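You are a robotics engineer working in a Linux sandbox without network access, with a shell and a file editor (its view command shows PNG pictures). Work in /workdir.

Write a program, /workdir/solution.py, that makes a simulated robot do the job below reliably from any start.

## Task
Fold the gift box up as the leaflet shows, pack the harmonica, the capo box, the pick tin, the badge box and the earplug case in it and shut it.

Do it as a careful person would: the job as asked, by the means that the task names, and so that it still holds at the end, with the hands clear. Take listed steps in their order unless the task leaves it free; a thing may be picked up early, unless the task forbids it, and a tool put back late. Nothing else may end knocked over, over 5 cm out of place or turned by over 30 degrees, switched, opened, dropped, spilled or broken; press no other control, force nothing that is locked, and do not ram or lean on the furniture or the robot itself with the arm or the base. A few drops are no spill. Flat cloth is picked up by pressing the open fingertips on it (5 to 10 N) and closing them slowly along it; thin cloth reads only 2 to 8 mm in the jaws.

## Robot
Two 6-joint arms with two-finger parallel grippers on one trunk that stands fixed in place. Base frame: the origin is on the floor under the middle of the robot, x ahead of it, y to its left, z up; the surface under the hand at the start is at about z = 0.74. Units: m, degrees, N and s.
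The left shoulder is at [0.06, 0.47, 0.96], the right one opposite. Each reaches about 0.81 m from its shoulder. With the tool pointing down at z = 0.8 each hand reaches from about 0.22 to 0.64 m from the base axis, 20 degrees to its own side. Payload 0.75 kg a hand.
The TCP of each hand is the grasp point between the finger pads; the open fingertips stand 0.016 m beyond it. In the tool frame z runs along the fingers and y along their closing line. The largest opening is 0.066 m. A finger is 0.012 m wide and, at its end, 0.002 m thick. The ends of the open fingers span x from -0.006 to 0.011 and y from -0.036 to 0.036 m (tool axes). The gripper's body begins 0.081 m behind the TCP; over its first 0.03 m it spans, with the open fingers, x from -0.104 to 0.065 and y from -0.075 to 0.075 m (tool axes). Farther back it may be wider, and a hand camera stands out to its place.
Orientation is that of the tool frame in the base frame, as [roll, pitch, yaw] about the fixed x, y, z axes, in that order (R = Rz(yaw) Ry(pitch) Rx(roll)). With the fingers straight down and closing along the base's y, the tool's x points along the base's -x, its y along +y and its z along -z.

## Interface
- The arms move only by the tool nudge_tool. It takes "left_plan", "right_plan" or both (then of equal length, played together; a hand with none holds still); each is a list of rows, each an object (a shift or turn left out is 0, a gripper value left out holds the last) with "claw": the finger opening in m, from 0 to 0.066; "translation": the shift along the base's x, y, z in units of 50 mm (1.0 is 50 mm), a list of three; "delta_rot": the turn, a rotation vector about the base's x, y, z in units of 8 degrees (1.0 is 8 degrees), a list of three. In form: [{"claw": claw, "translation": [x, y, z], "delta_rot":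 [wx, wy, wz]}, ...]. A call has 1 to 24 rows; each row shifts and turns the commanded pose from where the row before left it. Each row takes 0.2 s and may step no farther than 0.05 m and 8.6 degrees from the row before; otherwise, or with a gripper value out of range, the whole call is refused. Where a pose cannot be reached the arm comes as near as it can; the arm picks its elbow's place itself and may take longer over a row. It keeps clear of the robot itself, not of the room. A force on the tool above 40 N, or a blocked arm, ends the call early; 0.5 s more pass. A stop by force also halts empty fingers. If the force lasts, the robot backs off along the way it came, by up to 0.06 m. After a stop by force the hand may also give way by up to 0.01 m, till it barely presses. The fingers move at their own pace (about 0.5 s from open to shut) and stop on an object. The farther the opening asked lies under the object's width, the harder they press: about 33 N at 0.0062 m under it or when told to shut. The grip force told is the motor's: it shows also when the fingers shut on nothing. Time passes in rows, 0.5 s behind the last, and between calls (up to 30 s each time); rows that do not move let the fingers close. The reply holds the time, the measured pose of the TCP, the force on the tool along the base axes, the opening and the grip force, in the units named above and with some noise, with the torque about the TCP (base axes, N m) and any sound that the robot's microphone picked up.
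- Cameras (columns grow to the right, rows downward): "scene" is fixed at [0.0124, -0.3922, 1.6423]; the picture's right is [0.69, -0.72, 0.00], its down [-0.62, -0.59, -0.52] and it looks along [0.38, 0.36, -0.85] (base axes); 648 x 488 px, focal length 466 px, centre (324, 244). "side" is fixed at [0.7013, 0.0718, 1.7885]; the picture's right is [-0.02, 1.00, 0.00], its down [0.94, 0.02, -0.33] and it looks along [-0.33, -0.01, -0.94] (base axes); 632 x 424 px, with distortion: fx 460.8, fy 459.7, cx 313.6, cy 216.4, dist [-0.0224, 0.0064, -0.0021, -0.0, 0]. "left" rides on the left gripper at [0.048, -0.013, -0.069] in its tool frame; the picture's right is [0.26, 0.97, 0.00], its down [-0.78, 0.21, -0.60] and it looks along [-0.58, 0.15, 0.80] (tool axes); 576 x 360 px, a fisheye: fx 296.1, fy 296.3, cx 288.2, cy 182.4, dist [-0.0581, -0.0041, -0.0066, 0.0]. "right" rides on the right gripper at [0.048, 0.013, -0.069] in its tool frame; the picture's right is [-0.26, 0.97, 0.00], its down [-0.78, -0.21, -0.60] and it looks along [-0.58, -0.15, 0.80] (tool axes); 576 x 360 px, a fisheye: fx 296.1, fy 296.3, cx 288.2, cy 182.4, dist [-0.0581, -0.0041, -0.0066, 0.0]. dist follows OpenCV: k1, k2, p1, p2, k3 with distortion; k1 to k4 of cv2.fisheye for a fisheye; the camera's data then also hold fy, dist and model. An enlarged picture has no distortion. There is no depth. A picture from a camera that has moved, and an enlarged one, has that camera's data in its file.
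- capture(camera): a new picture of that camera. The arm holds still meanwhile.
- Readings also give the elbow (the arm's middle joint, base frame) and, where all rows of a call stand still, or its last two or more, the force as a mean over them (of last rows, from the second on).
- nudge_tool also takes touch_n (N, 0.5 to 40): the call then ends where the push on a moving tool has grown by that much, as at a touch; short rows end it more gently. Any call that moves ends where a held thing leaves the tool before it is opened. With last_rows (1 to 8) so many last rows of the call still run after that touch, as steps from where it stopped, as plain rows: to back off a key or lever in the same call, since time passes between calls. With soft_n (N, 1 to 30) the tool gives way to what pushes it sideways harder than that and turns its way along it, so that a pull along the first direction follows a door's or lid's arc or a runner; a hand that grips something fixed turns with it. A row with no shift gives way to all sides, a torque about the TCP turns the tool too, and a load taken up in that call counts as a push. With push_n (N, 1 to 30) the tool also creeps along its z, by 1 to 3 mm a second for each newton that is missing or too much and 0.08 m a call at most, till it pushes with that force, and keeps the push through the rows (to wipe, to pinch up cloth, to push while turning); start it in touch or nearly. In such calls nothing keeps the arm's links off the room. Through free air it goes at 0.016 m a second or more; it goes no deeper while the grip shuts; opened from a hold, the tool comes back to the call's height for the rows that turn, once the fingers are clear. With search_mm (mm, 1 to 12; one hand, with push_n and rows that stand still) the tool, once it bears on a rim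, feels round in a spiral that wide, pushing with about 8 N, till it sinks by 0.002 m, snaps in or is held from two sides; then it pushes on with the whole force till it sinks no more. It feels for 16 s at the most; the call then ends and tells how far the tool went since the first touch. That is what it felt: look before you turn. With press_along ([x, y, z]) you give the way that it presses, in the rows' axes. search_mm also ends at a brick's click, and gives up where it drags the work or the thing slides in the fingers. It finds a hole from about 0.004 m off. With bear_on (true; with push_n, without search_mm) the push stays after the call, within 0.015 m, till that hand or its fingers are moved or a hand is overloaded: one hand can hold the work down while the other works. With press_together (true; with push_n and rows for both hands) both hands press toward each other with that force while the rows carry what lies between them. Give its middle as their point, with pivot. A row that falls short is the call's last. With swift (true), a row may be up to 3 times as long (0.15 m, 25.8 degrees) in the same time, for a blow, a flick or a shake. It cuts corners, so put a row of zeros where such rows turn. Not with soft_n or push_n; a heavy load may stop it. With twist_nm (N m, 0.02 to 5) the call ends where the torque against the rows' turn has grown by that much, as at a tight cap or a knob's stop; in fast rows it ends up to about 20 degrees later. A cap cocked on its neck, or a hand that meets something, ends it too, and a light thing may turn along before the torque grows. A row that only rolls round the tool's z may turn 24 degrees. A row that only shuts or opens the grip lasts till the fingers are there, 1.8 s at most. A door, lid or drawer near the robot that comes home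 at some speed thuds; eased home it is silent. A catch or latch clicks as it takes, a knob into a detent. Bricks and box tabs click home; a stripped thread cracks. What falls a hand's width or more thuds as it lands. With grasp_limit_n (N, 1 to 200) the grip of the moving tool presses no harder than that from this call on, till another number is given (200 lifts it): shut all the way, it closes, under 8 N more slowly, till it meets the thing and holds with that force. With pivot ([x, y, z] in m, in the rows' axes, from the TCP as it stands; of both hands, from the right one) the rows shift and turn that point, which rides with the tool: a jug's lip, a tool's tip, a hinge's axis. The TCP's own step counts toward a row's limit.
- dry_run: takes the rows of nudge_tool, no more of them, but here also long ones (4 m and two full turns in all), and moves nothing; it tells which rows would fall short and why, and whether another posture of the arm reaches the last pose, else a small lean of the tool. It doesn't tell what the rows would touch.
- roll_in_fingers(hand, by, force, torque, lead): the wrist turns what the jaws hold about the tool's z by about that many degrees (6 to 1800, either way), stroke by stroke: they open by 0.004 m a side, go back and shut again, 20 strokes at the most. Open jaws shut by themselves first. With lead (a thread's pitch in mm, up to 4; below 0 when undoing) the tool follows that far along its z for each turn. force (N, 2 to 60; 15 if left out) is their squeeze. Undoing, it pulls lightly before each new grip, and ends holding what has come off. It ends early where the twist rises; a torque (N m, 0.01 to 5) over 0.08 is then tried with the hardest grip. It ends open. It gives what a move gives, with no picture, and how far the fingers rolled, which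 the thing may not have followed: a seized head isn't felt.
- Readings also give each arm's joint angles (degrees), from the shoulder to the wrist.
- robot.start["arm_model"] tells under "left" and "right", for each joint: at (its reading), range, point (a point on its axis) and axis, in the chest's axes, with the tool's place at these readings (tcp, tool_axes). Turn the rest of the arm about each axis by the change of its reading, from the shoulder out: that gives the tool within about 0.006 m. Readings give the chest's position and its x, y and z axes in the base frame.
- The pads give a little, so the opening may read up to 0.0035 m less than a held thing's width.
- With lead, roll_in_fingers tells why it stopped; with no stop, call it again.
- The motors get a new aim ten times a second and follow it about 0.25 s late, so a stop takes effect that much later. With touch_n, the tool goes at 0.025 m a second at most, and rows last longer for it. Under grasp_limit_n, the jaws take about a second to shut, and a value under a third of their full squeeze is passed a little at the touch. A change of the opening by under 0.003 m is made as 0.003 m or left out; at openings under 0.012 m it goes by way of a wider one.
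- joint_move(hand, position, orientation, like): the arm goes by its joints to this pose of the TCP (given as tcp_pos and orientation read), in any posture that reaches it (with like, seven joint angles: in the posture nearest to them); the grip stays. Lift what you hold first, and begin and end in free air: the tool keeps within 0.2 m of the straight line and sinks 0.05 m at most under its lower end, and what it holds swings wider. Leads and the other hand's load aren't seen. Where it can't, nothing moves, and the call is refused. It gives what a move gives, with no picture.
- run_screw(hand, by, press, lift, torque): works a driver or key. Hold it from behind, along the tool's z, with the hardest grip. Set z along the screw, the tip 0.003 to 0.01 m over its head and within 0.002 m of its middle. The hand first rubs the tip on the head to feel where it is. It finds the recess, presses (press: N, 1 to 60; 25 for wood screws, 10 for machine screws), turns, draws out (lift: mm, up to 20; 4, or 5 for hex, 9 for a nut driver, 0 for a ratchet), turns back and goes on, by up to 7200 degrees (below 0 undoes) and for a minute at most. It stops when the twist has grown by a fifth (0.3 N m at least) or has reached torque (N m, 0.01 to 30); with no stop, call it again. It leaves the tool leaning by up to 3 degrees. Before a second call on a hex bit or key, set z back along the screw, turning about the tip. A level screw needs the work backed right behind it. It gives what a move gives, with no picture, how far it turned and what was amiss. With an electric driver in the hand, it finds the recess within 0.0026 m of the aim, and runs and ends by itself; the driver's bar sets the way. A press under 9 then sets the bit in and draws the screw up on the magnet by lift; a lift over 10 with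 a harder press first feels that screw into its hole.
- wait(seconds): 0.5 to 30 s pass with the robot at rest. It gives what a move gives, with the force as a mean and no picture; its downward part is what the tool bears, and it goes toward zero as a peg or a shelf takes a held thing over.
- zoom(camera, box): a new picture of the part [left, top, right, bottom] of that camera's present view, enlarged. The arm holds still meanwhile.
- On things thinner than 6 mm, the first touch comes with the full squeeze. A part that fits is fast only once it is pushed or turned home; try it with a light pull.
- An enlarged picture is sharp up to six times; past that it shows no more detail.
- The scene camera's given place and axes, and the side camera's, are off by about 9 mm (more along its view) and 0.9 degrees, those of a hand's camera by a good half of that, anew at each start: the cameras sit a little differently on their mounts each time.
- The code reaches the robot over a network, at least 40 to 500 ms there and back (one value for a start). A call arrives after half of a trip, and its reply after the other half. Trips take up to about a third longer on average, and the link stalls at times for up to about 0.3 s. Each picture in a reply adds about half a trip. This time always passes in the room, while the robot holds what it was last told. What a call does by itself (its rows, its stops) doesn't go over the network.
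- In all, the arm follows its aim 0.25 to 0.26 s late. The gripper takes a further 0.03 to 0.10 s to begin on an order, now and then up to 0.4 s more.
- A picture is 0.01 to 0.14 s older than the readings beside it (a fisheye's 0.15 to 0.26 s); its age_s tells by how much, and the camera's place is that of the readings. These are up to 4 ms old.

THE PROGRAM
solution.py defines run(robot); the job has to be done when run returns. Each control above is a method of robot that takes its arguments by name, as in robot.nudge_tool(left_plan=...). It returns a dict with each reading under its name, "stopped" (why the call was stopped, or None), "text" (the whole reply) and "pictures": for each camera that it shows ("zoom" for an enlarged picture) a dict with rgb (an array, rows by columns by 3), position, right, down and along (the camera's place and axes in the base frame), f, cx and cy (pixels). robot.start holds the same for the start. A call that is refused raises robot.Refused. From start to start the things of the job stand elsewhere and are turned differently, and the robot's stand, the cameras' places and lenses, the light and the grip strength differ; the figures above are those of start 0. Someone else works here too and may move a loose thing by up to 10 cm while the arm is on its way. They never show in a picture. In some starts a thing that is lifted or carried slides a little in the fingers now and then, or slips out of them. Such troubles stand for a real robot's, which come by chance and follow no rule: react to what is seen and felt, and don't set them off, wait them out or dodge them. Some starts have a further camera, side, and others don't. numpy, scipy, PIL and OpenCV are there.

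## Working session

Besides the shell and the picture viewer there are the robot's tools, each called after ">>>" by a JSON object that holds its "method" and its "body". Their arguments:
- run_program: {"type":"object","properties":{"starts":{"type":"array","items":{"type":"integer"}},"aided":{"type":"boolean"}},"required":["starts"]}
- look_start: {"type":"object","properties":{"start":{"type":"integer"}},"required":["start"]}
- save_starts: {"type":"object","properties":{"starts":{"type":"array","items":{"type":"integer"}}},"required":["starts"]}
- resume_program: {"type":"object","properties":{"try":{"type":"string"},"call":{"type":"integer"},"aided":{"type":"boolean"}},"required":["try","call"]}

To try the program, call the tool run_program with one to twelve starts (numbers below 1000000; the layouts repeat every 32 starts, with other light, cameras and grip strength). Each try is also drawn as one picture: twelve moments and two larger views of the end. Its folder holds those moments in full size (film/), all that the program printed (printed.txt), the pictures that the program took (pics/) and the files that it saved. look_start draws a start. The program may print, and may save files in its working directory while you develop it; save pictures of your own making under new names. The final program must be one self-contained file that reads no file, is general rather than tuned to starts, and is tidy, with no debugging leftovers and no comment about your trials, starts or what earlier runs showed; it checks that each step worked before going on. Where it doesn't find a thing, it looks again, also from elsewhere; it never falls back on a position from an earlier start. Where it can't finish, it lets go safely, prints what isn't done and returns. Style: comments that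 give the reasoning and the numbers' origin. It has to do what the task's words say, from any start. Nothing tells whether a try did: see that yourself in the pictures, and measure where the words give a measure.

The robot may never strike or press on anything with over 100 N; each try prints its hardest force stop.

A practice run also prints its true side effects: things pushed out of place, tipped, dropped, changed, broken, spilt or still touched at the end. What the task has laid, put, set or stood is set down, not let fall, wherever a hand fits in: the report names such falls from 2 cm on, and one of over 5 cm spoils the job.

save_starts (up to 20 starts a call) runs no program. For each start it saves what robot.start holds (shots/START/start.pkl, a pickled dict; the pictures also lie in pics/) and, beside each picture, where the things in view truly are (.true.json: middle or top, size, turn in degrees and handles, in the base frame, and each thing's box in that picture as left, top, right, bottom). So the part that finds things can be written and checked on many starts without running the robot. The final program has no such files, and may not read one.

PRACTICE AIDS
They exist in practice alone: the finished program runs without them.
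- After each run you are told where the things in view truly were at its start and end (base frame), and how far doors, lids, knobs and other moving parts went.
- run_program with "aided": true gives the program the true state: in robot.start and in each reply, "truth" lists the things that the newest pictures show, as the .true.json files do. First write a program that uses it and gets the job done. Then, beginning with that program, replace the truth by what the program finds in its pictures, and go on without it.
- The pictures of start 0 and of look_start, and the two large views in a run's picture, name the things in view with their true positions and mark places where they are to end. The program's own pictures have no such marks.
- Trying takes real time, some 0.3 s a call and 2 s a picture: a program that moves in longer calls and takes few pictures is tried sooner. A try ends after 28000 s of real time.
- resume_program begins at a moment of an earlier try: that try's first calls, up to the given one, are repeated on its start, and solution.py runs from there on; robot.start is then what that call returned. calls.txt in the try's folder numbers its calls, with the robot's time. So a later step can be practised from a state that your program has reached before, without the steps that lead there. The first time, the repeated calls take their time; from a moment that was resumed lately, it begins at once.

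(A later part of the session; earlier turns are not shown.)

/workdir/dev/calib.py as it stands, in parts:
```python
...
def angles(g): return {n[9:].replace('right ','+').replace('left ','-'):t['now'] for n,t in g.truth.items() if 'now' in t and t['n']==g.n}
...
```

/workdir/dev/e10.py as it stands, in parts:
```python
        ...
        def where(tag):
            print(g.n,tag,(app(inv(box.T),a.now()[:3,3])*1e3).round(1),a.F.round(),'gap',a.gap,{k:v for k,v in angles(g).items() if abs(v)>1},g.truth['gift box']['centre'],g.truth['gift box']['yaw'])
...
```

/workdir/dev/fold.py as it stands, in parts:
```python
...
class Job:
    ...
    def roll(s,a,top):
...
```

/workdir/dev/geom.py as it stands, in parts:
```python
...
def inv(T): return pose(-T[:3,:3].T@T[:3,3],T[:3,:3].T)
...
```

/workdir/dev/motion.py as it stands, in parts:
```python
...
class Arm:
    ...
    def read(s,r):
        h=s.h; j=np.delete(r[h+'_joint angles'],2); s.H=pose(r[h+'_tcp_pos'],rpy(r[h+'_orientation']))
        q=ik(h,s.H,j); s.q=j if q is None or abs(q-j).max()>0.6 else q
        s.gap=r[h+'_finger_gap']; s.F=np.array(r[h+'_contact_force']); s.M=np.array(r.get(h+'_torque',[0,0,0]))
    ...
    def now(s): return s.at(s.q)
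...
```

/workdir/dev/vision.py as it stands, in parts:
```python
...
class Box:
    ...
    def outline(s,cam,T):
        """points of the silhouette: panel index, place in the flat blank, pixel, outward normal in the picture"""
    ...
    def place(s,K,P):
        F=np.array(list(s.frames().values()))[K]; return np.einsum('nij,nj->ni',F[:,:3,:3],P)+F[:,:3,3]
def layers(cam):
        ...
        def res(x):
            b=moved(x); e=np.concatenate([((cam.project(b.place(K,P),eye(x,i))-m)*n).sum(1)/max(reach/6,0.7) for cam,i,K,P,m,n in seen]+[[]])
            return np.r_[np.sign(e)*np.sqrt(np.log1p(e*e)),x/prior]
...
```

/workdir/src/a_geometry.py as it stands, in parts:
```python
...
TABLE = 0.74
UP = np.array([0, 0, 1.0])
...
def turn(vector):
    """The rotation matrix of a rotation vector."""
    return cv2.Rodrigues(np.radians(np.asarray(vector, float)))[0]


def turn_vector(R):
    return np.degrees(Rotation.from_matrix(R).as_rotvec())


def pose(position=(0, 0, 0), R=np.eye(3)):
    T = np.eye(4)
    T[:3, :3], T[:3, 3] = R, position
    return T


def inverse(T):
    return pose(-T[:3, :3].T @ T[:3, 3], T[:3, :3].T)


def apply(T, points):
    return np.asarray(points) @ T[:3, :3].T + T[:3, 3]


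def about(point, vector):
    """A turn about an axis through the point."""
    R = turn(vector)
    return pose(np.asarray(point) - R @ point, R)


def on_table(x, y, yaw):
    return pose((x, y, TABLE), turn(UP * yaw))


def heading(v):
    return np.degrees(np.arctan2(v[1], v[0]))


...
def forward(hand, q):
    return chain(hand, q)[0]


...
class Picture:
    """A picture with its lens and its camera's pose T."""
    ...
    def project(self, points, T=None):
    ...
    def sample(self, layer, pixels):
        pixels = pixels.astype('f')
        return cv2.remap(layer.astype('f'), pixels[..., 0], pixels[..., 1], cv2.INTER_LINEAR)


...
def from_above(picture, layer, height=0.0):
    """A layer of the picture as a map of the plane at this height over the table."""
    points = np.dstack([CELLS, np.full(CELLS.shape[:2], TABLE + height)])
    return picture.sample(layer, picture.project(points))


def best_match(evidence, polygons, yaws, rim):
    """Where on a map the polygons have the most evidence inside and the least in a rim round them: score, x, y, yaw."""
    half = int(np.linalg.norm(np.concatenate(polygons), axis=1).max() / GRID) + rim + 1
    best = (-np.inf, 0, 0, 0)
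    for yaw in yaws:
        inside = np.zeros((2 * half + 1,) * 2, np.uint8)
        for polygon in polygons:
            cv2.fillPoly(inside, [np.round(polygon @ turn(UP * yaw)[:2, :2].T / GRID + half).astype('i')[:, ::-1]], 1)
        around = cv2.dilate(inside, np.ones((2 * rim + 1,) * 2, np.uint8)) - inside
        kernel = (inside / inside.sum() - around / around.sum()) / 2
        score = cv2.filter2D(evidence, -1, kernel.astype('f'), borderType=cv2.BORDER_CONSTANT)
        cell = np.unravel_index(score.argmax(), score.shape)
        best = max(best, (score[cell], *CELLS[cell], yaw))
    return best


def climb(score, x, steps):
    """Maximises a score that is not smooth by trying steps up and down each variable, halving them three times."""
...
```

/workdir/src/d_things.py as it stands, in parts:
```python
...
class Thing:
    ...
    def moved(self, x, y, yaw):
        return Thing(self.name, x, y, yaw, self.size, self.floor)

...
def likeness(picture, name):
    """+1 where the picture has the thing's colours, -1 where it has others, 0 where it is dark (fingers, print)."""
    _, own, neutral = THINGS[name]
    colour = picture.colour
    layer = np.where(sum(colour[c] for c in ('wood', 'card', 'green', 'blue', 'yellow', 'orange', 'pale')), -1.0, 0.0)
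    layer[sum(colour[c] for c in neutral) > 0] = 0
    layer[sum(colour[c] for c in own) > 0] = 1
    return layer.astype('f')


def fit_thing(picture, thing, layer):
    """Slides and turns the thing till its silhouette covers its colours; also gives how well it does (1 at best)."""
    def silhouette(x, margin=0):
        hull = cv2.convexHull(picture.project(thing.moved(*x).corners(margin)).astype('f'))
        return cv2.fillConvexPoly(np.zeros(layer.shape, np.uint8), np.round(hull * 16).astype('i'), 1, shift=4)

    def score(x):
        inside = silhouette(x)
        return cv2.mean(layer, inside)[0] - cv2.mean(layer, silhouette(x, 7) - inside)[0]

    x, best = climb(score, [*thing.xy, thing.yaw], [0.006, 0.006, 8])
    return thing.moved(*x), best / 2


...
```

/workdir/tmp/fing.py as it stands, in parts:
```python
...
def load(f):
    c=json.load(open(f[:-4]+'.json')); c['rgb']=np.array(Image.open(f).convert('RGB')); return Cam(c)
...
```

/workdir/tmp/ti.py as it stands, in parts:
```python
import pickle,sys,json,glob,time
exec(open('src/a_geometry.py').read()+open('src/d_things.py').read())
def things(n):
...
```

View /workdir/tmp/a.png

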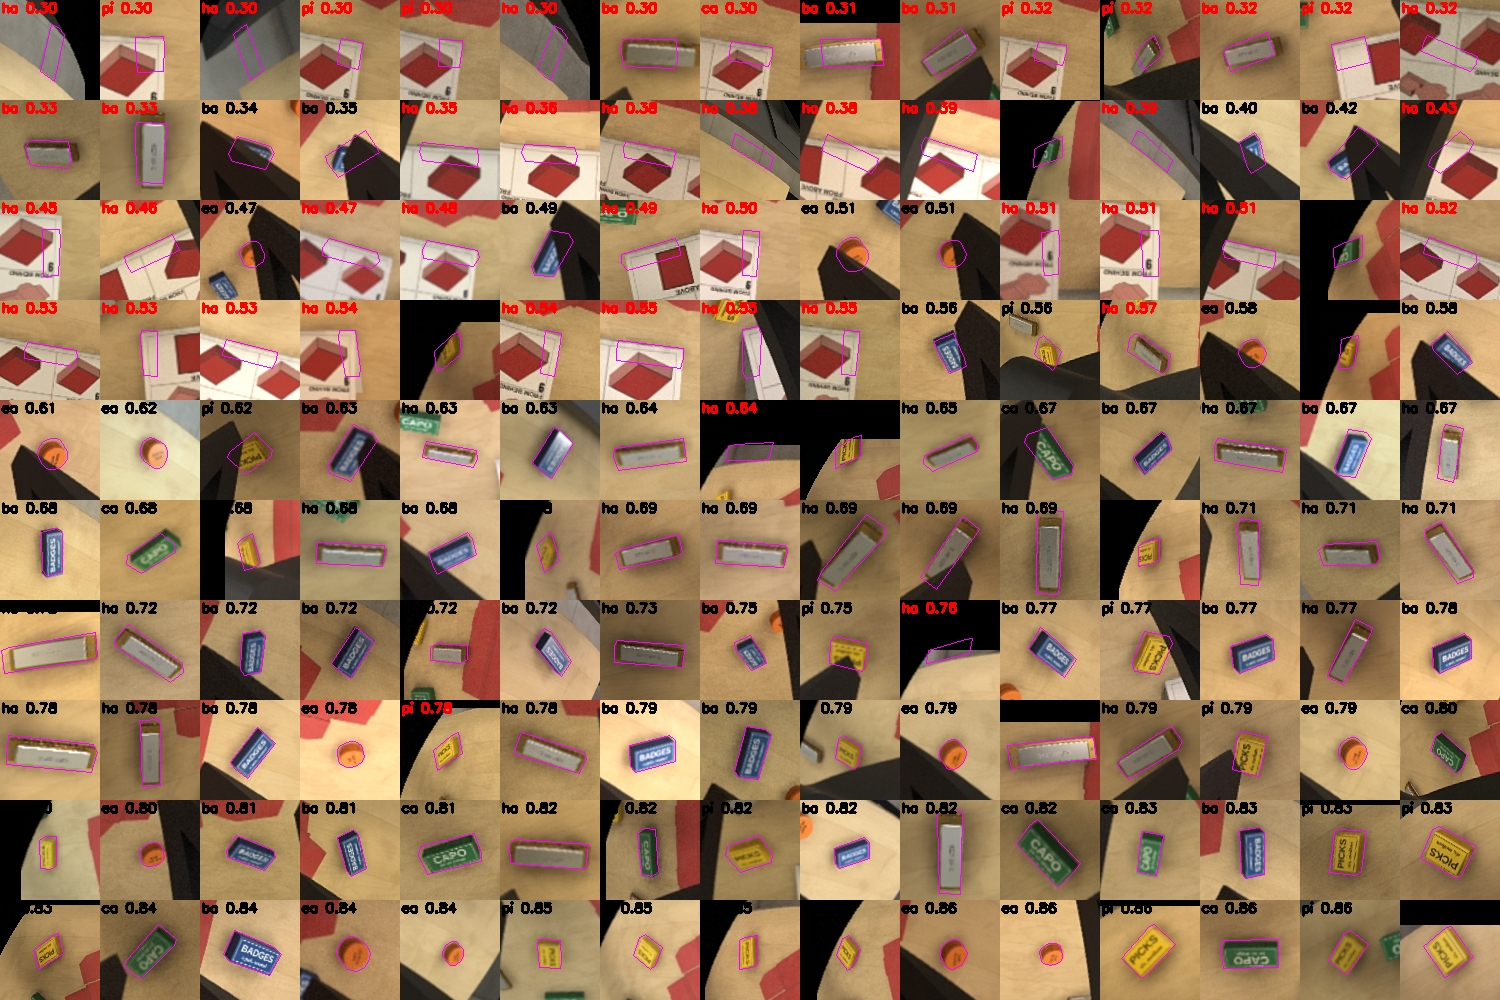

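```bash
cd /workdir; python3 - <<'E'
s=open('src/d_things.py').read()
s=s.replace('''    layer[sum(colour[c] for c in own) > 0] = 1
    return layer.astype('f')
''','''    layer[sum(colour[c] for c in own) > 0] = 1
    # Pale patches far longer than any of the things are the leaflet, the floor or a wall.
    count, patches, stats, _ = cv2.connectedComponentsWithStats(
        cv2.morphologyEx(colour['pale'].astype(np.uint8), cv2.MORPH_OPEN, np.ones((3, 3), np.uint8)))
    for i in 1 + np.flatnonzero(stats[1:count, cv2.CC_STAT_AREA] > 150):
        rays = picture.rays(np.argwhere(patches == i)[::7, ::-1])
        spots = rays[:, :2] * (picture.T[2, 3] - TABLE - 0.02) / np.maximum(-rays[:, 2:], 0.1)
        if np.ptp(spots, axis=0).max() > 0.16:
            layer[patches == i] = -1
    return layer.astype('f')
''')
s=s.replace('''    return thing.moved(*x), best / 2
''','''    pixels = picture.project(thing.moved(*x).corners())
    whole = (pixels > 0).all() and (pixels < layer.shape[::-1]).all()
    return thing.moved(*x), best / 2 * whole
''')
open('src/d_things.py','w').write(s)
E
cat > src/c_blank.py <<'E'
# ------------------------------------------------------------------------------------------------- the box's model

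def mirrored(outline):
    return [(-x, y) for x, y in outline[::-1]]


def symmetric(outline):
    return outline + mirrored(outline)


# The flat blank as measured in enlarged pictures (mm). The card is 3 mm thick and bends about its middle layer.
# name: the panel that it hangs on, a point of its crease, the axis about which it folds up, its outline
CARD = 3
SIDE_WALL = [(96.5, -74), (149.6, -74), (149.6, 74), (96.5, 74)]
BACK_EAR = [(100, 73.3), (147.8, 73.3), (147.8, 113.6), (137.7, 133.3), (100, 133.3)]
FRONT_EAR = [(x, -y) for x, y in BACK_EAR[::-1]]
WING = [(91.8, 136.5), (94, 136.6), (101, 138.3), (110, 143.8), (119.3, 154), (128, 167.5), (137.2, 185.4),
        (137.2, 248.6), (91.8, 266.9)]
TAB = [(37.6, -191.3), (68.6, -191.3), (71.3, -188.2), (35, -188.2)]
PANELS = {
    'floor': (None, None, None, symmetric([(96.5, -76.5), (96.5, 76.5)])),
    'far side': ('floor', (96.5, 0), (0, -1), SIDE_WALL),
    'near side': ('floor', (-96.5, 0), (0, 1), mirrored(SIDE_WALL)),
    'far front ear': ('far side', (0, -73.3), (-1, 0), FRONT_EAR),
    'near front ear': ('near side', (0, -73.3), (-1, 0), mirrored(FRONT_EAR)),
    'far back ear': ('far side', (0, 73.3), (1, 0), BACK_EAR),
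    'near back ear': ('near side', (0, 73.3), (1, 0), mirrored(BACK_EAR)),
    'front': ('floor', (0, -76.5), (-1, 0), symmetric([(98.2, -131), (98.2, -76.5)])),
    'top': ('front', (0, -129.5), (-1, 0), symmetric([(94, -136.4), (94, -129.5)])),
    'inner': ('top', (0, -136.4), (-1, 0), symmetric([(90.7, -188.2), (94, -136.4)])),
    'far tab': ('inner', (0, 0), (1, 0), TAB),
    'near tab': ('inner', (0, 0), (1, 0), mirrored(TAB)),
    'back': ('floor', (0, 76.5), (1, 0), symmetric([(96.7, 76.5), (96.7, 130.3)])),
    'lid': ('back', (0, 129.6), (1, 0), symmetric([(93, 129.6), (93, 273.6)])),
    'far wing': ('lid', (91.8, 0), (0, -1), WING),
    'near wing': ('lid', (-91.8, 0), (0, 1), mirrored(WING)),
    'flap': ('lid', (0, 272.7), (1, 0), symmetric([(87.5, 272.7), (75.7, 318)])),
}
OUTLINES = {name: np.array(panel[3]) / 1e3 for name, panel in PANELS.items()}
NEAR, FAR = -1, 1
WHICH = {NEAR: 'near ', FAR: 'far '}


def prism(outline):
    """A panel's bounding planes (normal, offset), and points every 4 mm along its rim with their outward normals."""
    edges = np.roll(outline, -1, 0) - outline
    lengths = np.linalg.norm(edges, axis=1)
    normals = np.c_[edges[:, 1], -edges[:, 0], 0 * lengths] / lengths[:, None]
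    planes = np.r_[np.c_[normals, (normals[:, :2] * outline).sum(1)], [[0, 0, 1, CARD / 1e3], [0, 0, -1, 0]]]
    rim = [np.r_[corner + edge * t / length, 0, normal]
           for corner, edge, length, normal in zip(outline, edges, lengths, normals) if length > 0.006
           for t in np.linspace(0.002, length - 0.002, max(2, int(length / 0.004)))]
    return planes, np.array(rim)


PRISMS = {name: prism(outline) for name, outline in OUTLINES.items()}


class Box:
    """The box's pose T and the angle of each crease (0 is flat). T is a mirror image if the lid lies to the right."""

    def __init__(self, T=np.eye(4), angle=None):
        self.T, self.angle = T, {**dict.fromkeys(PANELS, 0.0), **(angle or {})}

    @staticmethod
    def lying(x, y, yaw):
        T = on_table(x, y, yaw)
        return Box(T @ np.diag([np.sign(T[0, 0]), 1, 1, 1]))

    def changed(self, shift=(0, 0, 0), angle=None):
        """The box slid by x and y (mm) and turned on the table, with some creases at other angles."""
        T = pose([shift[0] / 1e3, shift[1] / 1e3, 0]) @ about(self.T[:3, 3], UP * shift[2]) @ self.T
        return Box(T, {**self.angle, **(angle or {})})

    def frames(self):
        """For each panel, the pose that takes its points in the flat blank to where they are now."""
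        frames = {None: self.T}
        for name, (parent, point, axis, _) in PANELS.items():
            frames[name] = frames[parent]
            if self.angle[name]:
                frames[name] = frames[name] @ about(np.r_[point, CARD / 2] / 1e3, np.r_[axis, 0] * self.angle[name])
        del frames[None]
        return frames

    def place(self, panels, points):
        frames = np.array(list(self.frames().values()))[panels]
        return np.einsum('nij,nj->ni', frames[:, :3, :3], points) + frames[:, :3, 3]

    def corners(self):
        return [apply(frame, np.c_[OUTLINES[name], 0 * OUTLINES[name][:, 0]]) for name, frame in self.frames().items()]

    def clearance(self, points):
        """About how far the nearest of the points is from the card."""
        return min((apply(inverse(frame), points) @ PRISMS[name][0][:, :3].T - PRISMS[name][0][:, 3]).max(1).min()
                   for name, frame in self.frames().items())

    def covers(self, eye, rays):
        """Which of the rays from the eye meet the card."""
        met = np.zeros(len(rays), bool)
        for name, frame in self.frames().items():
            planes = PRISMS[name][0]
            normals = planes[:, :3] @ frame[:3, :3].T
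            slope = rays @ normals.T + 1e-12
            distance = (planes[:, 3] - normals @ (eye - frame[:3, 3])) / slope
            met |= np.where(slope < 0, distance, 0).max(1) < np.where(slope > 0, distance, 9).min(1)
        return met

    def silhouette(self, picture, T):
        """Points of the silhouette as seen from T: their panel, place in the flat blank, pixel and outward normal."""
        parts = []
        for i, (name, frame) in enumerate(self.frames().items()):
            rim, eye = PRISMS[name][1], apply(inverse(frame), T[:3, 3])
            edge_seen = ((eye - rim[:, :3]) * rim[:, 3:]).sum(1) > 0
            for z, outward, face_seen in ((CARD / 1e3, UP, eye[2] > CARD / 1e3), (0, -UP, eye[2] < 0)):
                flat, normal = np.split(rim[edge_seen != face_seen] + [0, 0, z, 0, 0, 0], 2, axis=1)
                parts.append((np.full(len(flat), i), flat, apply(frame, flat),
                              np.cross(UP, normal) @ frame[:3, :3].T, (normal + outward) @ frame[:3, :3].T))
        panels, flat, points, along, outward = map(np.concatenate, zip(*parts))
        pixels = picture.project(points, T)
        normals = edge_normals(picture.project(points + along * 1e-4, T) - pixels,
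                               picture.project(points + outward * 1e-4, T) - pixels)
        ok = (pixels > 3).all(1) & (pixels < np.array(picture.rgb.shape[1::-1]) - 4).all(1)
        ok &= (points - T[:3, 3]) @ T[:3, 2] > 0.02
        for beyond in (1, 5):
            ok[ok] = ~self.covers(T[:3, 3], picture.rays(pixels[ok] + normals[ok] * beyond, T))
        return panels[ok], flat[ok], pixels[ok], normals[ok]

    def agreement(self, picture, T):
        """The pixels where card is both expected and seen, less those where it is expected and table is seen."""
        if 'evidence' not in picture.colour:
            picture.colour['evidence'] = card_evidence(picture)[::2, ::2]
        mask = np.zeros(picture.colour['evidence'].shape, np.uint8)
        for name, frame in self.frames().items():
            for z in (0, CARD / 1e3):
                rim = apply(frame, PRISMS[name][1][:, :3] + UP * z)
                cv2.fillPoly(mask, [np.round(picture.project(rim, T) * 8).astype('i')], 1, shift=4)
        return float(picture.colour['evidence'][mask > 0].sum())


def card_evidence(picture):
    return (picture.colour['card'] * 1.0 - picture.colour['wood']).astype('f')


def edge_normals(along, outward):
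    normals = along[:, ::-1] * [1, -1] / (np.linalg.norm(along, axis=1, keepdims=True) + 1e-12)
    return normals * np.sign((outward * normals).sum(1))[:, None]


def across(pixels, normals, reach):
    """Half-pixel steps along the normals, and the pixels there."""
    steps = np.arange(-reach, reach + 0.1, 0.5)
    return steps, pixels[:, None] + steps[:, None] * normals[:, None]


def strongest(rise, steps):
    """Where each row of brightness rises peaks, and whether the peak stands out of the grain (4 grey levels)."""
    k, rows = np.clip(rise.argmax(1), 1, rise.shape[1] - 2), np.arange(len(rise))
    a, b, c = rise[rows, k - 1], rise[rows, k], rise[rows, k + 1]
    offset = steps[k] + np.clip((a - c) / np.minimum(a - 2 * b + c, -1e-6) / 4, -0.25, 0.25)
    return offset[:, None], (b >= a) & (b >= c) & (b > 4)


def card_edges(picture, pixels, normals, reach):
    """The nearby points where red card gives way to something light; the green channel shows that step best."""
    r, g, b = picture.smooth.transpose(2, 0, 1)
    steps, spots = across(pixels, normals, reach + 5)
    green = picture.sample(g, spots)
    red = picture.sample((g < 0.55 * r) & (b < 0.65 * r) & (r > 35) & ~picture.colour['orange'], spots) > 0.5
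    light = picture.sample((g > 0.64 * r) & (g > 0.45 * np.percentile(g, 90)), spots) > 0.5
    rise = (green[:, 11:-9] - green[:, 9:-11]) * (red[:, :-20] | red[:, 4:-16]) * light[:, 16:-4]
    offset, ok = strongest(rise, steps[10:-10])
    return pixels + offset * normals, ok


def find_blank(pictures):
    """The flat blank's rough pose from all the pictures together, and the quality of the match (1 at best)."""
    total = sum(from_above(picture, card_evidence(picture)) for picture in pictures)
    seen = sum(from_above(picture, abs(card_evidence(picture))) for picture in pictures)
    evidence, outlines = (total / (seen + 0.1)).astype('f'), list(OUTLINES.values())
    yaw = best_match(evidence, outlines, range(0, 360, 6), rim=12)[3]
    quality, *place = best_match(evidence, outlines, yaw + np.arange(-4, 5), rim=12)
    return Box.lying(*place), quality


def fit_box(box, picture, names, anchor):
    """Slides the box and turns the named creases till the model lies on the picture. The first, wide search goes by
    the red area, the second by its edges. Gives the box and the share of the edge points that fit."""
    def changed(start, x):
        return start.changed(x[:3], {name: start.angle[name] + d for name, d in zip(names, x[3:])})

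    def coarse(x):  # the penalty keeps what the picture does not show at its expected value
        return changed(box, x).agreement(picture, picture.T) - 2 * (abs(x) * ([1, 1, 2] + [0.3] * len(names))).sum()

    start = changed(box, climb(coarse, np.zeros(3 + len(names)), [12, 12, 4] + [24] * len(names))[0])

    def eye(x):
        return picture.T @ pose(x[-6:-3] / 1e3, turn(x[-3:]))

    def misfit(x):
        e = ((picture.project(changed(start, x).place(panels, flat), eye(x)) - found) * normals).sum(1)
        e /= max(reach / 6, 0.7)
        return np.r_[np.sign(e) * np.sqrt(np.log1p(e * e)), x / spread]

    # The calibrated camera may still be out by some 0.7 mm and 0.25 degrees.
    spread = np.r_[8, 8, 3, [12] * len(names), [0.7] * 3, [0.25] * 3]
    x = np.zeros(len(spread))
    for reach in (16, 10, 6, 3):
        panels, flat, pixels, normals = changed(start, x).silhouette(picture, eye(x))
        found, ok = card_edges(picture, pixels, normals, reach) if len(pixels) else (pixels, np.zeros(0, bool))
        if ok.sum() < 25:
            return box, 0.0
        panels, flat, found, normals = panels[ok], flat[ok], found[ok], normals[ok]
        result = least_squares(misfit, x, xtol=1e-4, ftol=1e-4, x_scale=spread)
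        x = result.x
    # What the fit blamed on the camera holds for the fingers too, so the box is told as it lies from them.
    slip = apply(picture.T @ inverse(eye(x)), anchor) - anchor
    return changed(start, x).changed([*slip[:2] * 1e3, 0]), (abs(result.fun[:-len(x)]) < 1.25).mean()


# ------------------------------------------------------------------------------------------------------- calibration

def camera_from_blank(picture, box):
    """The camera's pose as the flat blank's outline tells it, the point that it was turned about and the covariance."""
    hub = apply(picture.T, [0, 0, 0.1])

    def eye(x):
        return pose(x[:3]) @ about(hub, x[3:]) @ picture.T

    def misfit(x):
        return np.r_[((picture.project(points, eye(x)) - found) * normals).sum(1) / max(reach / 6, 0.5),
                     x[:3] / 0.03, x[3:] / 7]

    x = np.zeros(6)
    x[[0, 1, 5]] = climb(lambda v: box.agreement(picture, eye(np.r_[v[:2], 0, 0, 0, v[2]])) - 500 * abs(v[:2]).sum(),
                         np.zeros(3), [0.016, 0.016, 3])[0]
    for reach in (40, 28, 16, 8, 4, 3):
        panels, flat, pixels, normals = box.silhouette(picture, eye(x))
        found, ok = card_edges(picture, pixels, normals, reach) if len(pixels) else (pixels, np.zeros(0, bool))
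        if ok.sum() < 50:
            return None
        points, found, normals = box.place(panels, flat)[ok], found[ok], normals[ok]
        result = least_squares(misfit, x, loss='cauchy', x_scale=[1e-3] * 3 + [0.3] * 3, xtol=1e-4)
        x = result.x
    if (abs(result.fun[:-6]) < 1.4).mean() < 0.8:
        return None
    return eye(x), hub, np.linalg.inv(result.jac.T @ result.jac)


def finger_point(side, outer, back, gap, edge):
    """A point of a finger in tool axes from the tips (mm), `back` behind them. The tip is 10 by 1.9 mm, and the
    slopes are those of its four faces as the hand camera shows them."""
    x = 5 + 0.18 * back if edge > 0 else -5 - 0.376 * back
    return np.array([x, side * (gap / 2 + (1.9 + 0.47 * back if outer else 0.106 * back)), -back])


def camera_from_fingers(pictures, gap, guess):
    """The camera's pose as seen from the fingertips, from the outline of the dark fingers in the pictures' mean."""
    points, along, inside = [], [], []
    for side in (1, -1):
        for a, b, count in (((1, 1, 1), (1, 25, 1), 16), ((0, 0, 1), (0, 0, -1), 12), ((0, 1, -1), (0, 30, -1), 16)):
            a, b = (finger_point(side, outer, back, gap * 1e3 - 0.4, edge) / 1e3 for outer, back, edge in (a, b))
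            points += list(np.linspace(a, b, count) if count == 16 else np.linspace(a, b, count + 2)[1:-1])
            along += [(b - a) * 0.01] * count
            inside += [[0, side * (gap / 2 + 0.003), -0.012]] * count
    points, picture = np.array(points), pictures[0]
    bright = np.mean([p.smooth[..., 0] for p in pictures], 0)

    def eye(x):
        return pose(x[:3]) @ about(guess[:3, 3], x[3:]) @ guess

    def misfit(x):  # the camera is told better in angle than in place, so the angle is kept stiff at first
        return np.r_[((picture.project(points, eye(x)) - found) * normals).sum(1)[ok] / max(reach / 6, 0.5),
                     x[:3] / 0.01, x[3:] / (0.5 if reach < 10 else 0.05)]

    x = np.zeros(6)
    for reach in (35, 25, 15, 8, 4, 3):
        pixels = picture.project(points, eye(x))
        normals = edge_normals(picture.project(points + along, eye(x)) - pixels,
                               pixels - picture.project(inside, eye(x)))
        steps, spots = across(pixels, normals, reach + 1)
        profile = picture.sample(bright, spots)
        offset, ok = strongest(profile[:, 2:] - profile[:, :-2], steps[1:-1])
        found = pixels + offset * normals
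        result = least_squares(misfit, x, loss='cauchy', x_scale=[1e-3] * 3 + [0.3] * 3)
        x = result.x
    return eye(x), (abs(result.fun[:-6]) < 1.5).sum() / len(points)


def calibrate(shots, box, mounts):
    """Finds the blank's pose, the joints' zero errors and the cameras' mounts that explain all the shots at once.
    A shot is the hand, its joint readings and what camera_from_blank gave; `mounts` are the mounts as told."""
    def unpack(x):
        T = pose(UP * x[2] / 1e3) @ box.changed(x[[0, 1, 3]]).T
        return T, {hand: (np.r_[v[:5], 0], pose(v[5:8] / 1e3) @ mounts[hand] @ pose(R=turn(v[8:])))
                   for hand, v in zip(mounts, x[4:].reshape(-1, 11))}

    def misfit(x):
        T, arms = unpack(x)
        rows = []
        for (hand, q, camera, hub, _), weight in zip(shots, weights):
            error = box.T @ inverse(T) @ forward(hand, q + arms[hand][0]) @ arms[hand][1] @ inverse(camera)
            rows += list(weight @ np.r_[apply(error, hub) - hub, turn_vector(error[:3, :3])])
        return np.r_[rows, x / spread] / 2

    # Play in the joints adds some 0.5 mm and 0.12 degrees to each shot's own uncertainty.
    weights = [np.linalg.cholesky(np.linalg.inv(shot[4] + np.diag([0.0005] * 3 + [0.12] * 3) ** 2)).T for shot in shots]
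    spread = np.r_[20, 20, 1, 3, np.tile([3] * 5 + [12] * 3 + [3] * 3, len(mounts))]
    return unpack(least_squares(misfit, np.zeros(len(spread)), loss='soft_l1').x)


E
cat > tmp/tb.py <<'E'
import pickle,sys,json,glob,time
exec(open('src/a_geometry.py').read()+open('src/c_blank.py').read()+open('src/d_things.py').read())
def things(n):
    T={}
    for f in glob.glob(f'shots/{n}/pics/*.true.json'):
        for t in json.load(open(f))['things']: T[t['name']]=t
    return T
for n in range(32):
    T=things(n)['gift box']; s=pickle.load(open(f'shots/{n}/start.pkl','rb')); P={c:Picture(p) for c,p in s['pictures'].items()}; o=''; t0=time.time()
    for use in (('scene','side'),('scene',),('scene','left','right')):
        b,q=find_blank([P[c] for c in use]); o+=f' | {q:.2f} {(b.T[:2,3]*1e3-np.array(T["centre"][:2])*1e3).round()} {(heading(b.T[:,1])-90-T["yaw"]+180)%360-180:.0f}'
    B=Box.lying(*T['centre'][:2],T['yaw']); f=camera_from_blank(P['left'],b)
    print(n,o,f and (f[0]-P['left'].T)[:3,3].round(3),round(time.time()-t0,1))
E
python3 tmp/tb.py; python3 tmp/ti.py 0 16
```

```text
0  | 0.83 [-5. -5.] 0 | 0.76 [-3. 15.] 0 | 0.55 [-1. 15.] 0 [-0.003  0.024  0.009] 3.3
1  | 0.83 [6. 1.] -1 | 0.80 [10.  3.] 0 | 0.80 [6. 5.] -1 [0.003 0.001 0.001] 2.6
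2  | 0.72 [  6. -12.] 1 | 0.75 [  4. -14.] 1 | 0.72 [  4. -12.] 1 [ 0.001 -0.003 -0.005] 2.6
3  | 0.85 [-6. 13.] 0 | 0.84 [-10.  13.] 0 | 0.81 [-8.  9.] 0 [-0.008  0.012 -0.005] 3.1
4  | 0.85 [ -4. -12.] -0 | 0.83 [ -6. -16.] -0 | 0.75 [ -4. -16.] -1 [ 0.001 -0.013 -0.014] 2.6
5  | 0.86 [-2. -6.] 0 | 0.88 [-4. -8.] 0 | 0.81 [-6. -6.] 1 [-0.003 -0.014 -0.006] 2.7
6  | 0.69 [-7. 20.] -1 | 0.76 [-5. 24.] 0 | 0.69 [ 3. -2.] 1 [ 0.005 -0.001 -0.003] 2.7
7  | 0.79 [5. 5.] -1 | 0.60 [11.  5.] -1 | 0.63 [13.  1.] -1 [ 0.025  0.01  -0.005] 2.7
8  | 0.80 [-3.  9.] -1 | 0.76 [-3.  7.] -1 | 0.70 [-1.  7.] -1 [-0.006  0.018  0.013] 2.8
9  | 0.88 [-3.  9.] 1 | 0.85 [-7.  9.] 1 | 0.83 [-7.  3.] 1 [-0.015 -0.009  0.011] 2.8
10  | 0.86 [  0. -10.] -1 | 0.82 [ -2. -10.] -1 | 0.78 [ 2. -8.] -1 [ 0.006 -0.004 -0.   ] 2.8
11  | 0.70 [13.  7.] -3 | 0.69 [11. 13.] -1 | 0.63 [ 9. 13.] -1 [ 0.016  0.009 -0.01 ] 3.4
12  | 0.83 [-2. -5.] 0 | 0.83 [-6. -3.] 0 | 0.81 [-6. -3.] 0 [-0.01  -0.009  0.001] 2.8
13  | 0.79 [ 8. -6.] 1 | 0.84 [  0. -10.] -0 | 0.73 [ -2. -14.] -0 [ 0.001 -0.013  0.013] 3.5
14  | 0.77 [  4. -16.] 0 | 0.69 [  8. -26.] 0 | 0.71 [ 6. 14.] 3 [0.003 0.008 0.004] 3.4
15  | 0.79 [9. 6.] 1 | 0.79 [13.  8.] 0 | 0.77 [13.  6.] 1 [ 0.004 -0.     0.006] 2.8
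16  | 0.73 [22. -5.] 0 | 0.71 [ 22. -13.] 0 | 0.64 [18. -9.] 2 [-0.001 -0.03   0.001] 3.1
17  | 0.80 [ -2. -10.] 0 | 0.80 [ -4. -12.] 0 | 0.82 [  6. -14.] 1 [ 0.009 -0.007  0.003] 3.0
18  | 0.76 [ 2. -4.] 1 | 0.76 [-2. -6.] 0 | 0.77 [-2. -4.] -1 [ 0.    -0.009  0.002] 3.2
19  | 0.81 [-7. 23.] 0 | 0.82 [-11.  27.] -1 | 0.66 [-11.  23.] -2 [-0.01   0.03   0.012] 2.6
20  | 0.83 [  2. -13.] 0 | 0.76 [ 2. -3.] -1 | 0.77 [ 0. -3.] 0 [ 0.001 -0.009 -0.009] 2.6
21  | 0.76 [5. 0.] 0 | 0.63 [  7. -18.] 0 | 0.69 [ 3. -8.] 2 [-0.014 -0.02   0.003] 2.6
22  | 0.69 [ 10. -10.] 0 | 0.56 [-8. -6.] 0 | 0.78 [-8.  2.] -1 [-0.007  0.004  0.002] 3.2
23  | 0.62 [-2.  8.] 0 | 0.57 [ 36. -22.] -1 | 0.63 [6. 4.] 0 [ 0.009  0.009 -0.006] 2.6
24  | 0.72 [-2.  0.] 0 | 0.74 [  0. -46.] 1 | 0.70 [ 2. -6.] 4 [-0.022 -0.024  0.011] 2.6
25  | 0.64 [15. 20.] 0 | 0.66 [17. 24.] -1 | 0.82 [15. 22.] -1 [0.012 0.022 0.005] 3.2
26  | 0.73 [ 9. -4.] 0 | 0.72 [13. -8.] 0 | 0.69 [15. -8.] 0 [ 0.018 -0.01  -0.008] 3.1
27  | 0.82 [-7.  4.] 0 | 0.83 [-13.   4.] 0 | 0.81 [-9.  4.] 0 [-0.009  0.003  0.   ] 3.1
28  | 0.69 [7. 8.] -3 | 0.67 [21. 16.] -1 | 0.69 [15. -2.] 2 [ 0.011  0.004 -0.006] 2.4
29  | 0.83 [0. 0.] 1 | 0.86 [-10.  -4.] -0 | 0.75 [-6.  0.] -1 [-0.008  0.003  0.012] 3.1
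30  | 0.83 [-12.   4.] 1 | 0.84 [-16.   4.] 1 | 0.84 [-12.   2.] 0 [-0.009 -0.001  0.004] 2.5
31  | 0.79 [11.  3.] -1 | 0.77 [13.  5.] -1 | 0.73 [7. 9.] -1 [ 0.019  0.017 -0.006] 3.1
22.265941858291626 98
```

View /workdir/tmp/a.png

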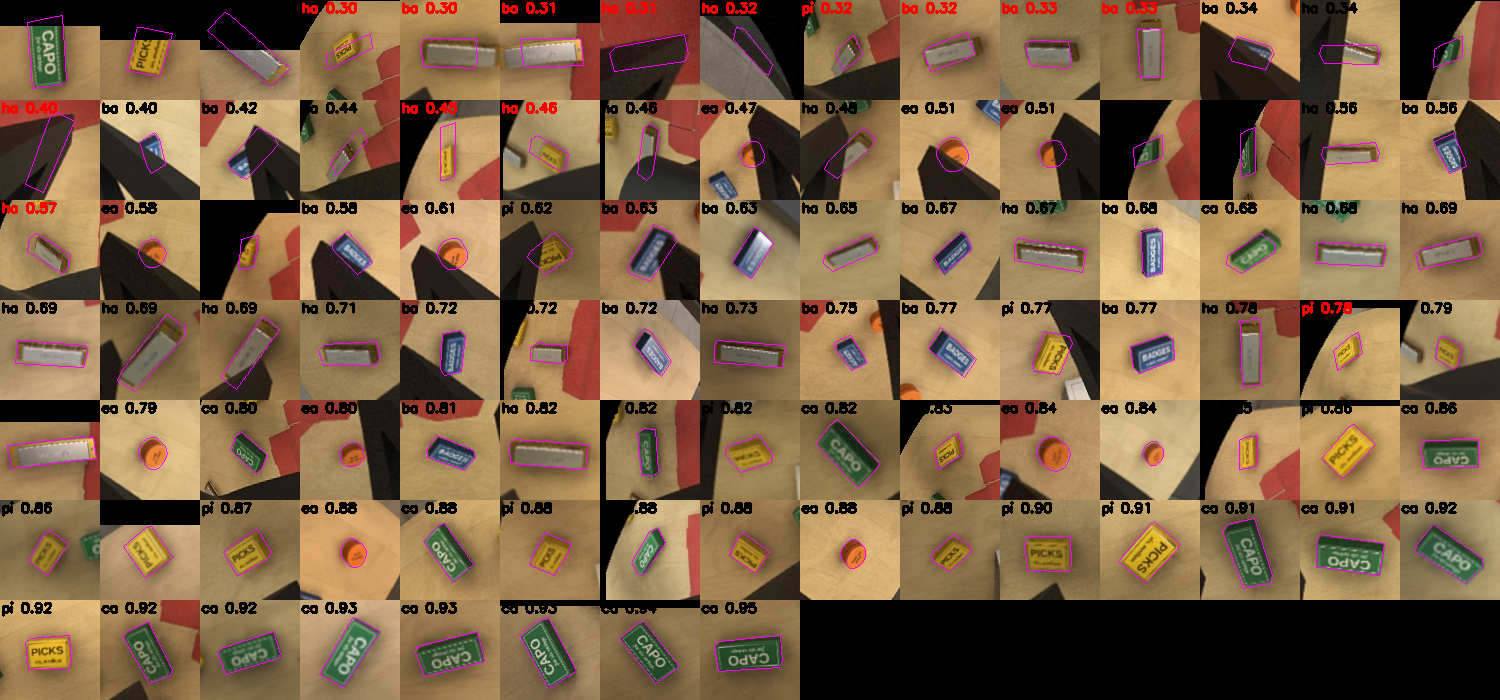

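```bash
cd /workdir; cat > tmp/slots.py <<'E'
import numpy as np,itertools
from scipy.optimize import minimize
S=np.array([(102,27),(82,36),(56,40),(72,34),(42,42)])/2
def gap(c1,h1,c2,h2,r=False):
    d=abs(c1-c2)-h1-h2
    return np.linalg.norm(np.maximum(d,0)) if (d>0).all() else d.max()
def slacks(P,o):
    out=[]
    H=[S[i][::-1] if o[i] else S[i] for i in range(5)]
    for i in range(5):
        c,h=P[i],H[i]; out+=[86-abs(c[0])-h[0],c[1]-h[1]+60,66-c[1]-h[1]]
        k=0 if o[i] else 1
        out+=[95-26-abs(c[0])-h[0]+3] if k==0 else [c[1]-h[1]+68-26+3,72-26-c[1]-h[1]+3 if abs(c[0])>12 else 20]
        for j in range(i):
            out.append(gap(c,h,P[j],H[j]) if i<4 else gap(c,0*h,P[j],H[j])-21)
            f=np.array([9.,9]); f[k]=h[k]+9.5-2; out.append(gap(c,f,P[j],H[j]))
    return np.array(out)
rng=np.random.default_rng(0); res=[]
for o in itertools.product((0,1),repeat=5):
    best=(-99,)
    for t in range(14):
        x=np.r_[(rng.uniform(-1,1,(5,2))*[55,40]).ravel(),-20]
        r=minimize(lambda x:-x[-1],x,method='SLSQP',constraints={'type':'ineq','fun':lambda x:slacks(x[:-1].reshape(5,2),o)-x[-1]},options={'maxiter':30})
        v=slacks(r.x[:-1].reshape(5,2),o).min()
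        if v>best[0]: best=(round(v,1),o,r.x[:-1].round().reshape(5,2).tolist())
    res.append(best)
for b in sorted(res)[::-1][:8]: print(b)
E
timeout 550 python3 tmp/slots.py
```

```text
(np.float64(0.4), (0, 1, 1, 0, 1), [[-19.0, -31.0], [-54.0, 24.0], [-8.0, 33.0], [49.0, 32.0], [51.0, -7.0]])
(np.float64(-0.1), (1, 0, 1, 1, 1), [[-9.0, 14.0], [45.0, -8.0], [52.0, 38.0], [-48.0, 18.0], [-51.0, -39.0]])
(np.float64(-0.1), (1, 0, 1, 0, 1), [[-9.0, -8.0], [45.0, -17.0], [-52.0, 32.0], [50.0, 32.0], [-51.0, -17.0]])
(np.float64(-0.4), (1, 1, 1, 0, 0), [[-16.0, -9.0], [-54.0, 24.0], [25.0, 37.0], [33.0, -28.0], [65.0, 17.0]])
(np.float64(-0.5), (1, 1, 0, 1, 0), [[-16.0, -9.0], [-55.0, 8.0], [59.0, -25.0], [56.0, 30.0], [18.0, 11.0]])
(np.float64(-0.7), (1, 1, 1, 1, 0), [[-59.0, 13.0], [13.0, 22.0], [52.0, -33.0], [55.0, 31.0], [-25.0, -1.0]])
(np.float64(-0.7), (1, 0, 1, 1, 0), [[12.0, 2.0], [-46.0, -28.0], [53.0, -33.0], [50.0, 31.0], [-24.0, 18.0]])
(np.float64(-1.0), (1, 1, 0, 1, 1), [[-60.0, -9.0], [-22.0, 26.0], [24.0, 30.0], [56.0, -25.0], [12.0, -28.0]])
```

```bash
cd /workdir; python3 - <<'E'
s=open('tmp/slots.py').read()
s=s.replace("out+=[95-26-abs(c[0])-h[0]+3] if k==0 else [c[1]-h[1]+68-26+3,72-26-c[1]-h[1]+3 if abs(c[0])>12 else 20]","out+=[95-12-abs(c[0])-h[0]] if k==0 else [c[1]-h[1]+68-12,72-12-c[1]-h[1]]")
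s=s.replace("f[k]=h[k]+9.5-2;","f[k]=h[k]+8;").replace("range(14)","range(10)").replace("product((0,1),repeat=5)","product((0,1),repeat=5)")
open('tmp/slots.py','w').write(s)
E
timeout 570 python3 tmp/slots.py
```

```text
(np.float64(2.5), (1, 0, 0, 1, 1), [[-15.0, 6.0], [42.0, 23.0], [34.0, -26.0], [-55.0, -21.0], [-59.0, 42.0]])
(np.float64(2.2), (0, 1, 1, 0, 1), [[32.0, 44.0], [-60.0, 22.0], [-12.0, 0.0], [47.0, 4.0], [54.0, -37.0]])
(np.float64(2.0), (1, 1, 1, 0, 0), [[-22.0, -7.0], [-63.0, -17.0], [61.0, -6.0], [30.0, 41.0], [15.0, -9.0]])
(np.float64(1.7), (1, 0, 0, 1, 0), [[-13.0, -7.0], [43.0, -33.0], [-56.0, -34.0], [-53.0, 23.0], [39.0, 16.0]])
(np.float64(1.7), (1, 0, 0, 0, 1), [[13.0, -2.0], [-43.0, -28.0], [56.0, 0.0], [-48.0, 21.0], [58.0, 43.0]])
(np.float64(1.7), (0, 0, 0, 1, 1), [[10.0, -41.0], [-43.0, 39.0], [30.0, 38.0], [-61.0, -16.0], [3.0, -4.0]])
(np.float64(1.0), (1, 1, 0, 1, 0), [[68.0, 10.0], [28.0, 15.0], [-19.0, -35.0], [-65.0, -2.0], [-17.0, 15.0]])
(np.float64(1.0), (0, 0, 0, 0, 1), [[-34.0, -41.0], [-40.0, -0.0], [11.0, 39.0], [49.0, 1.0], [47.0, -38.0]])
```

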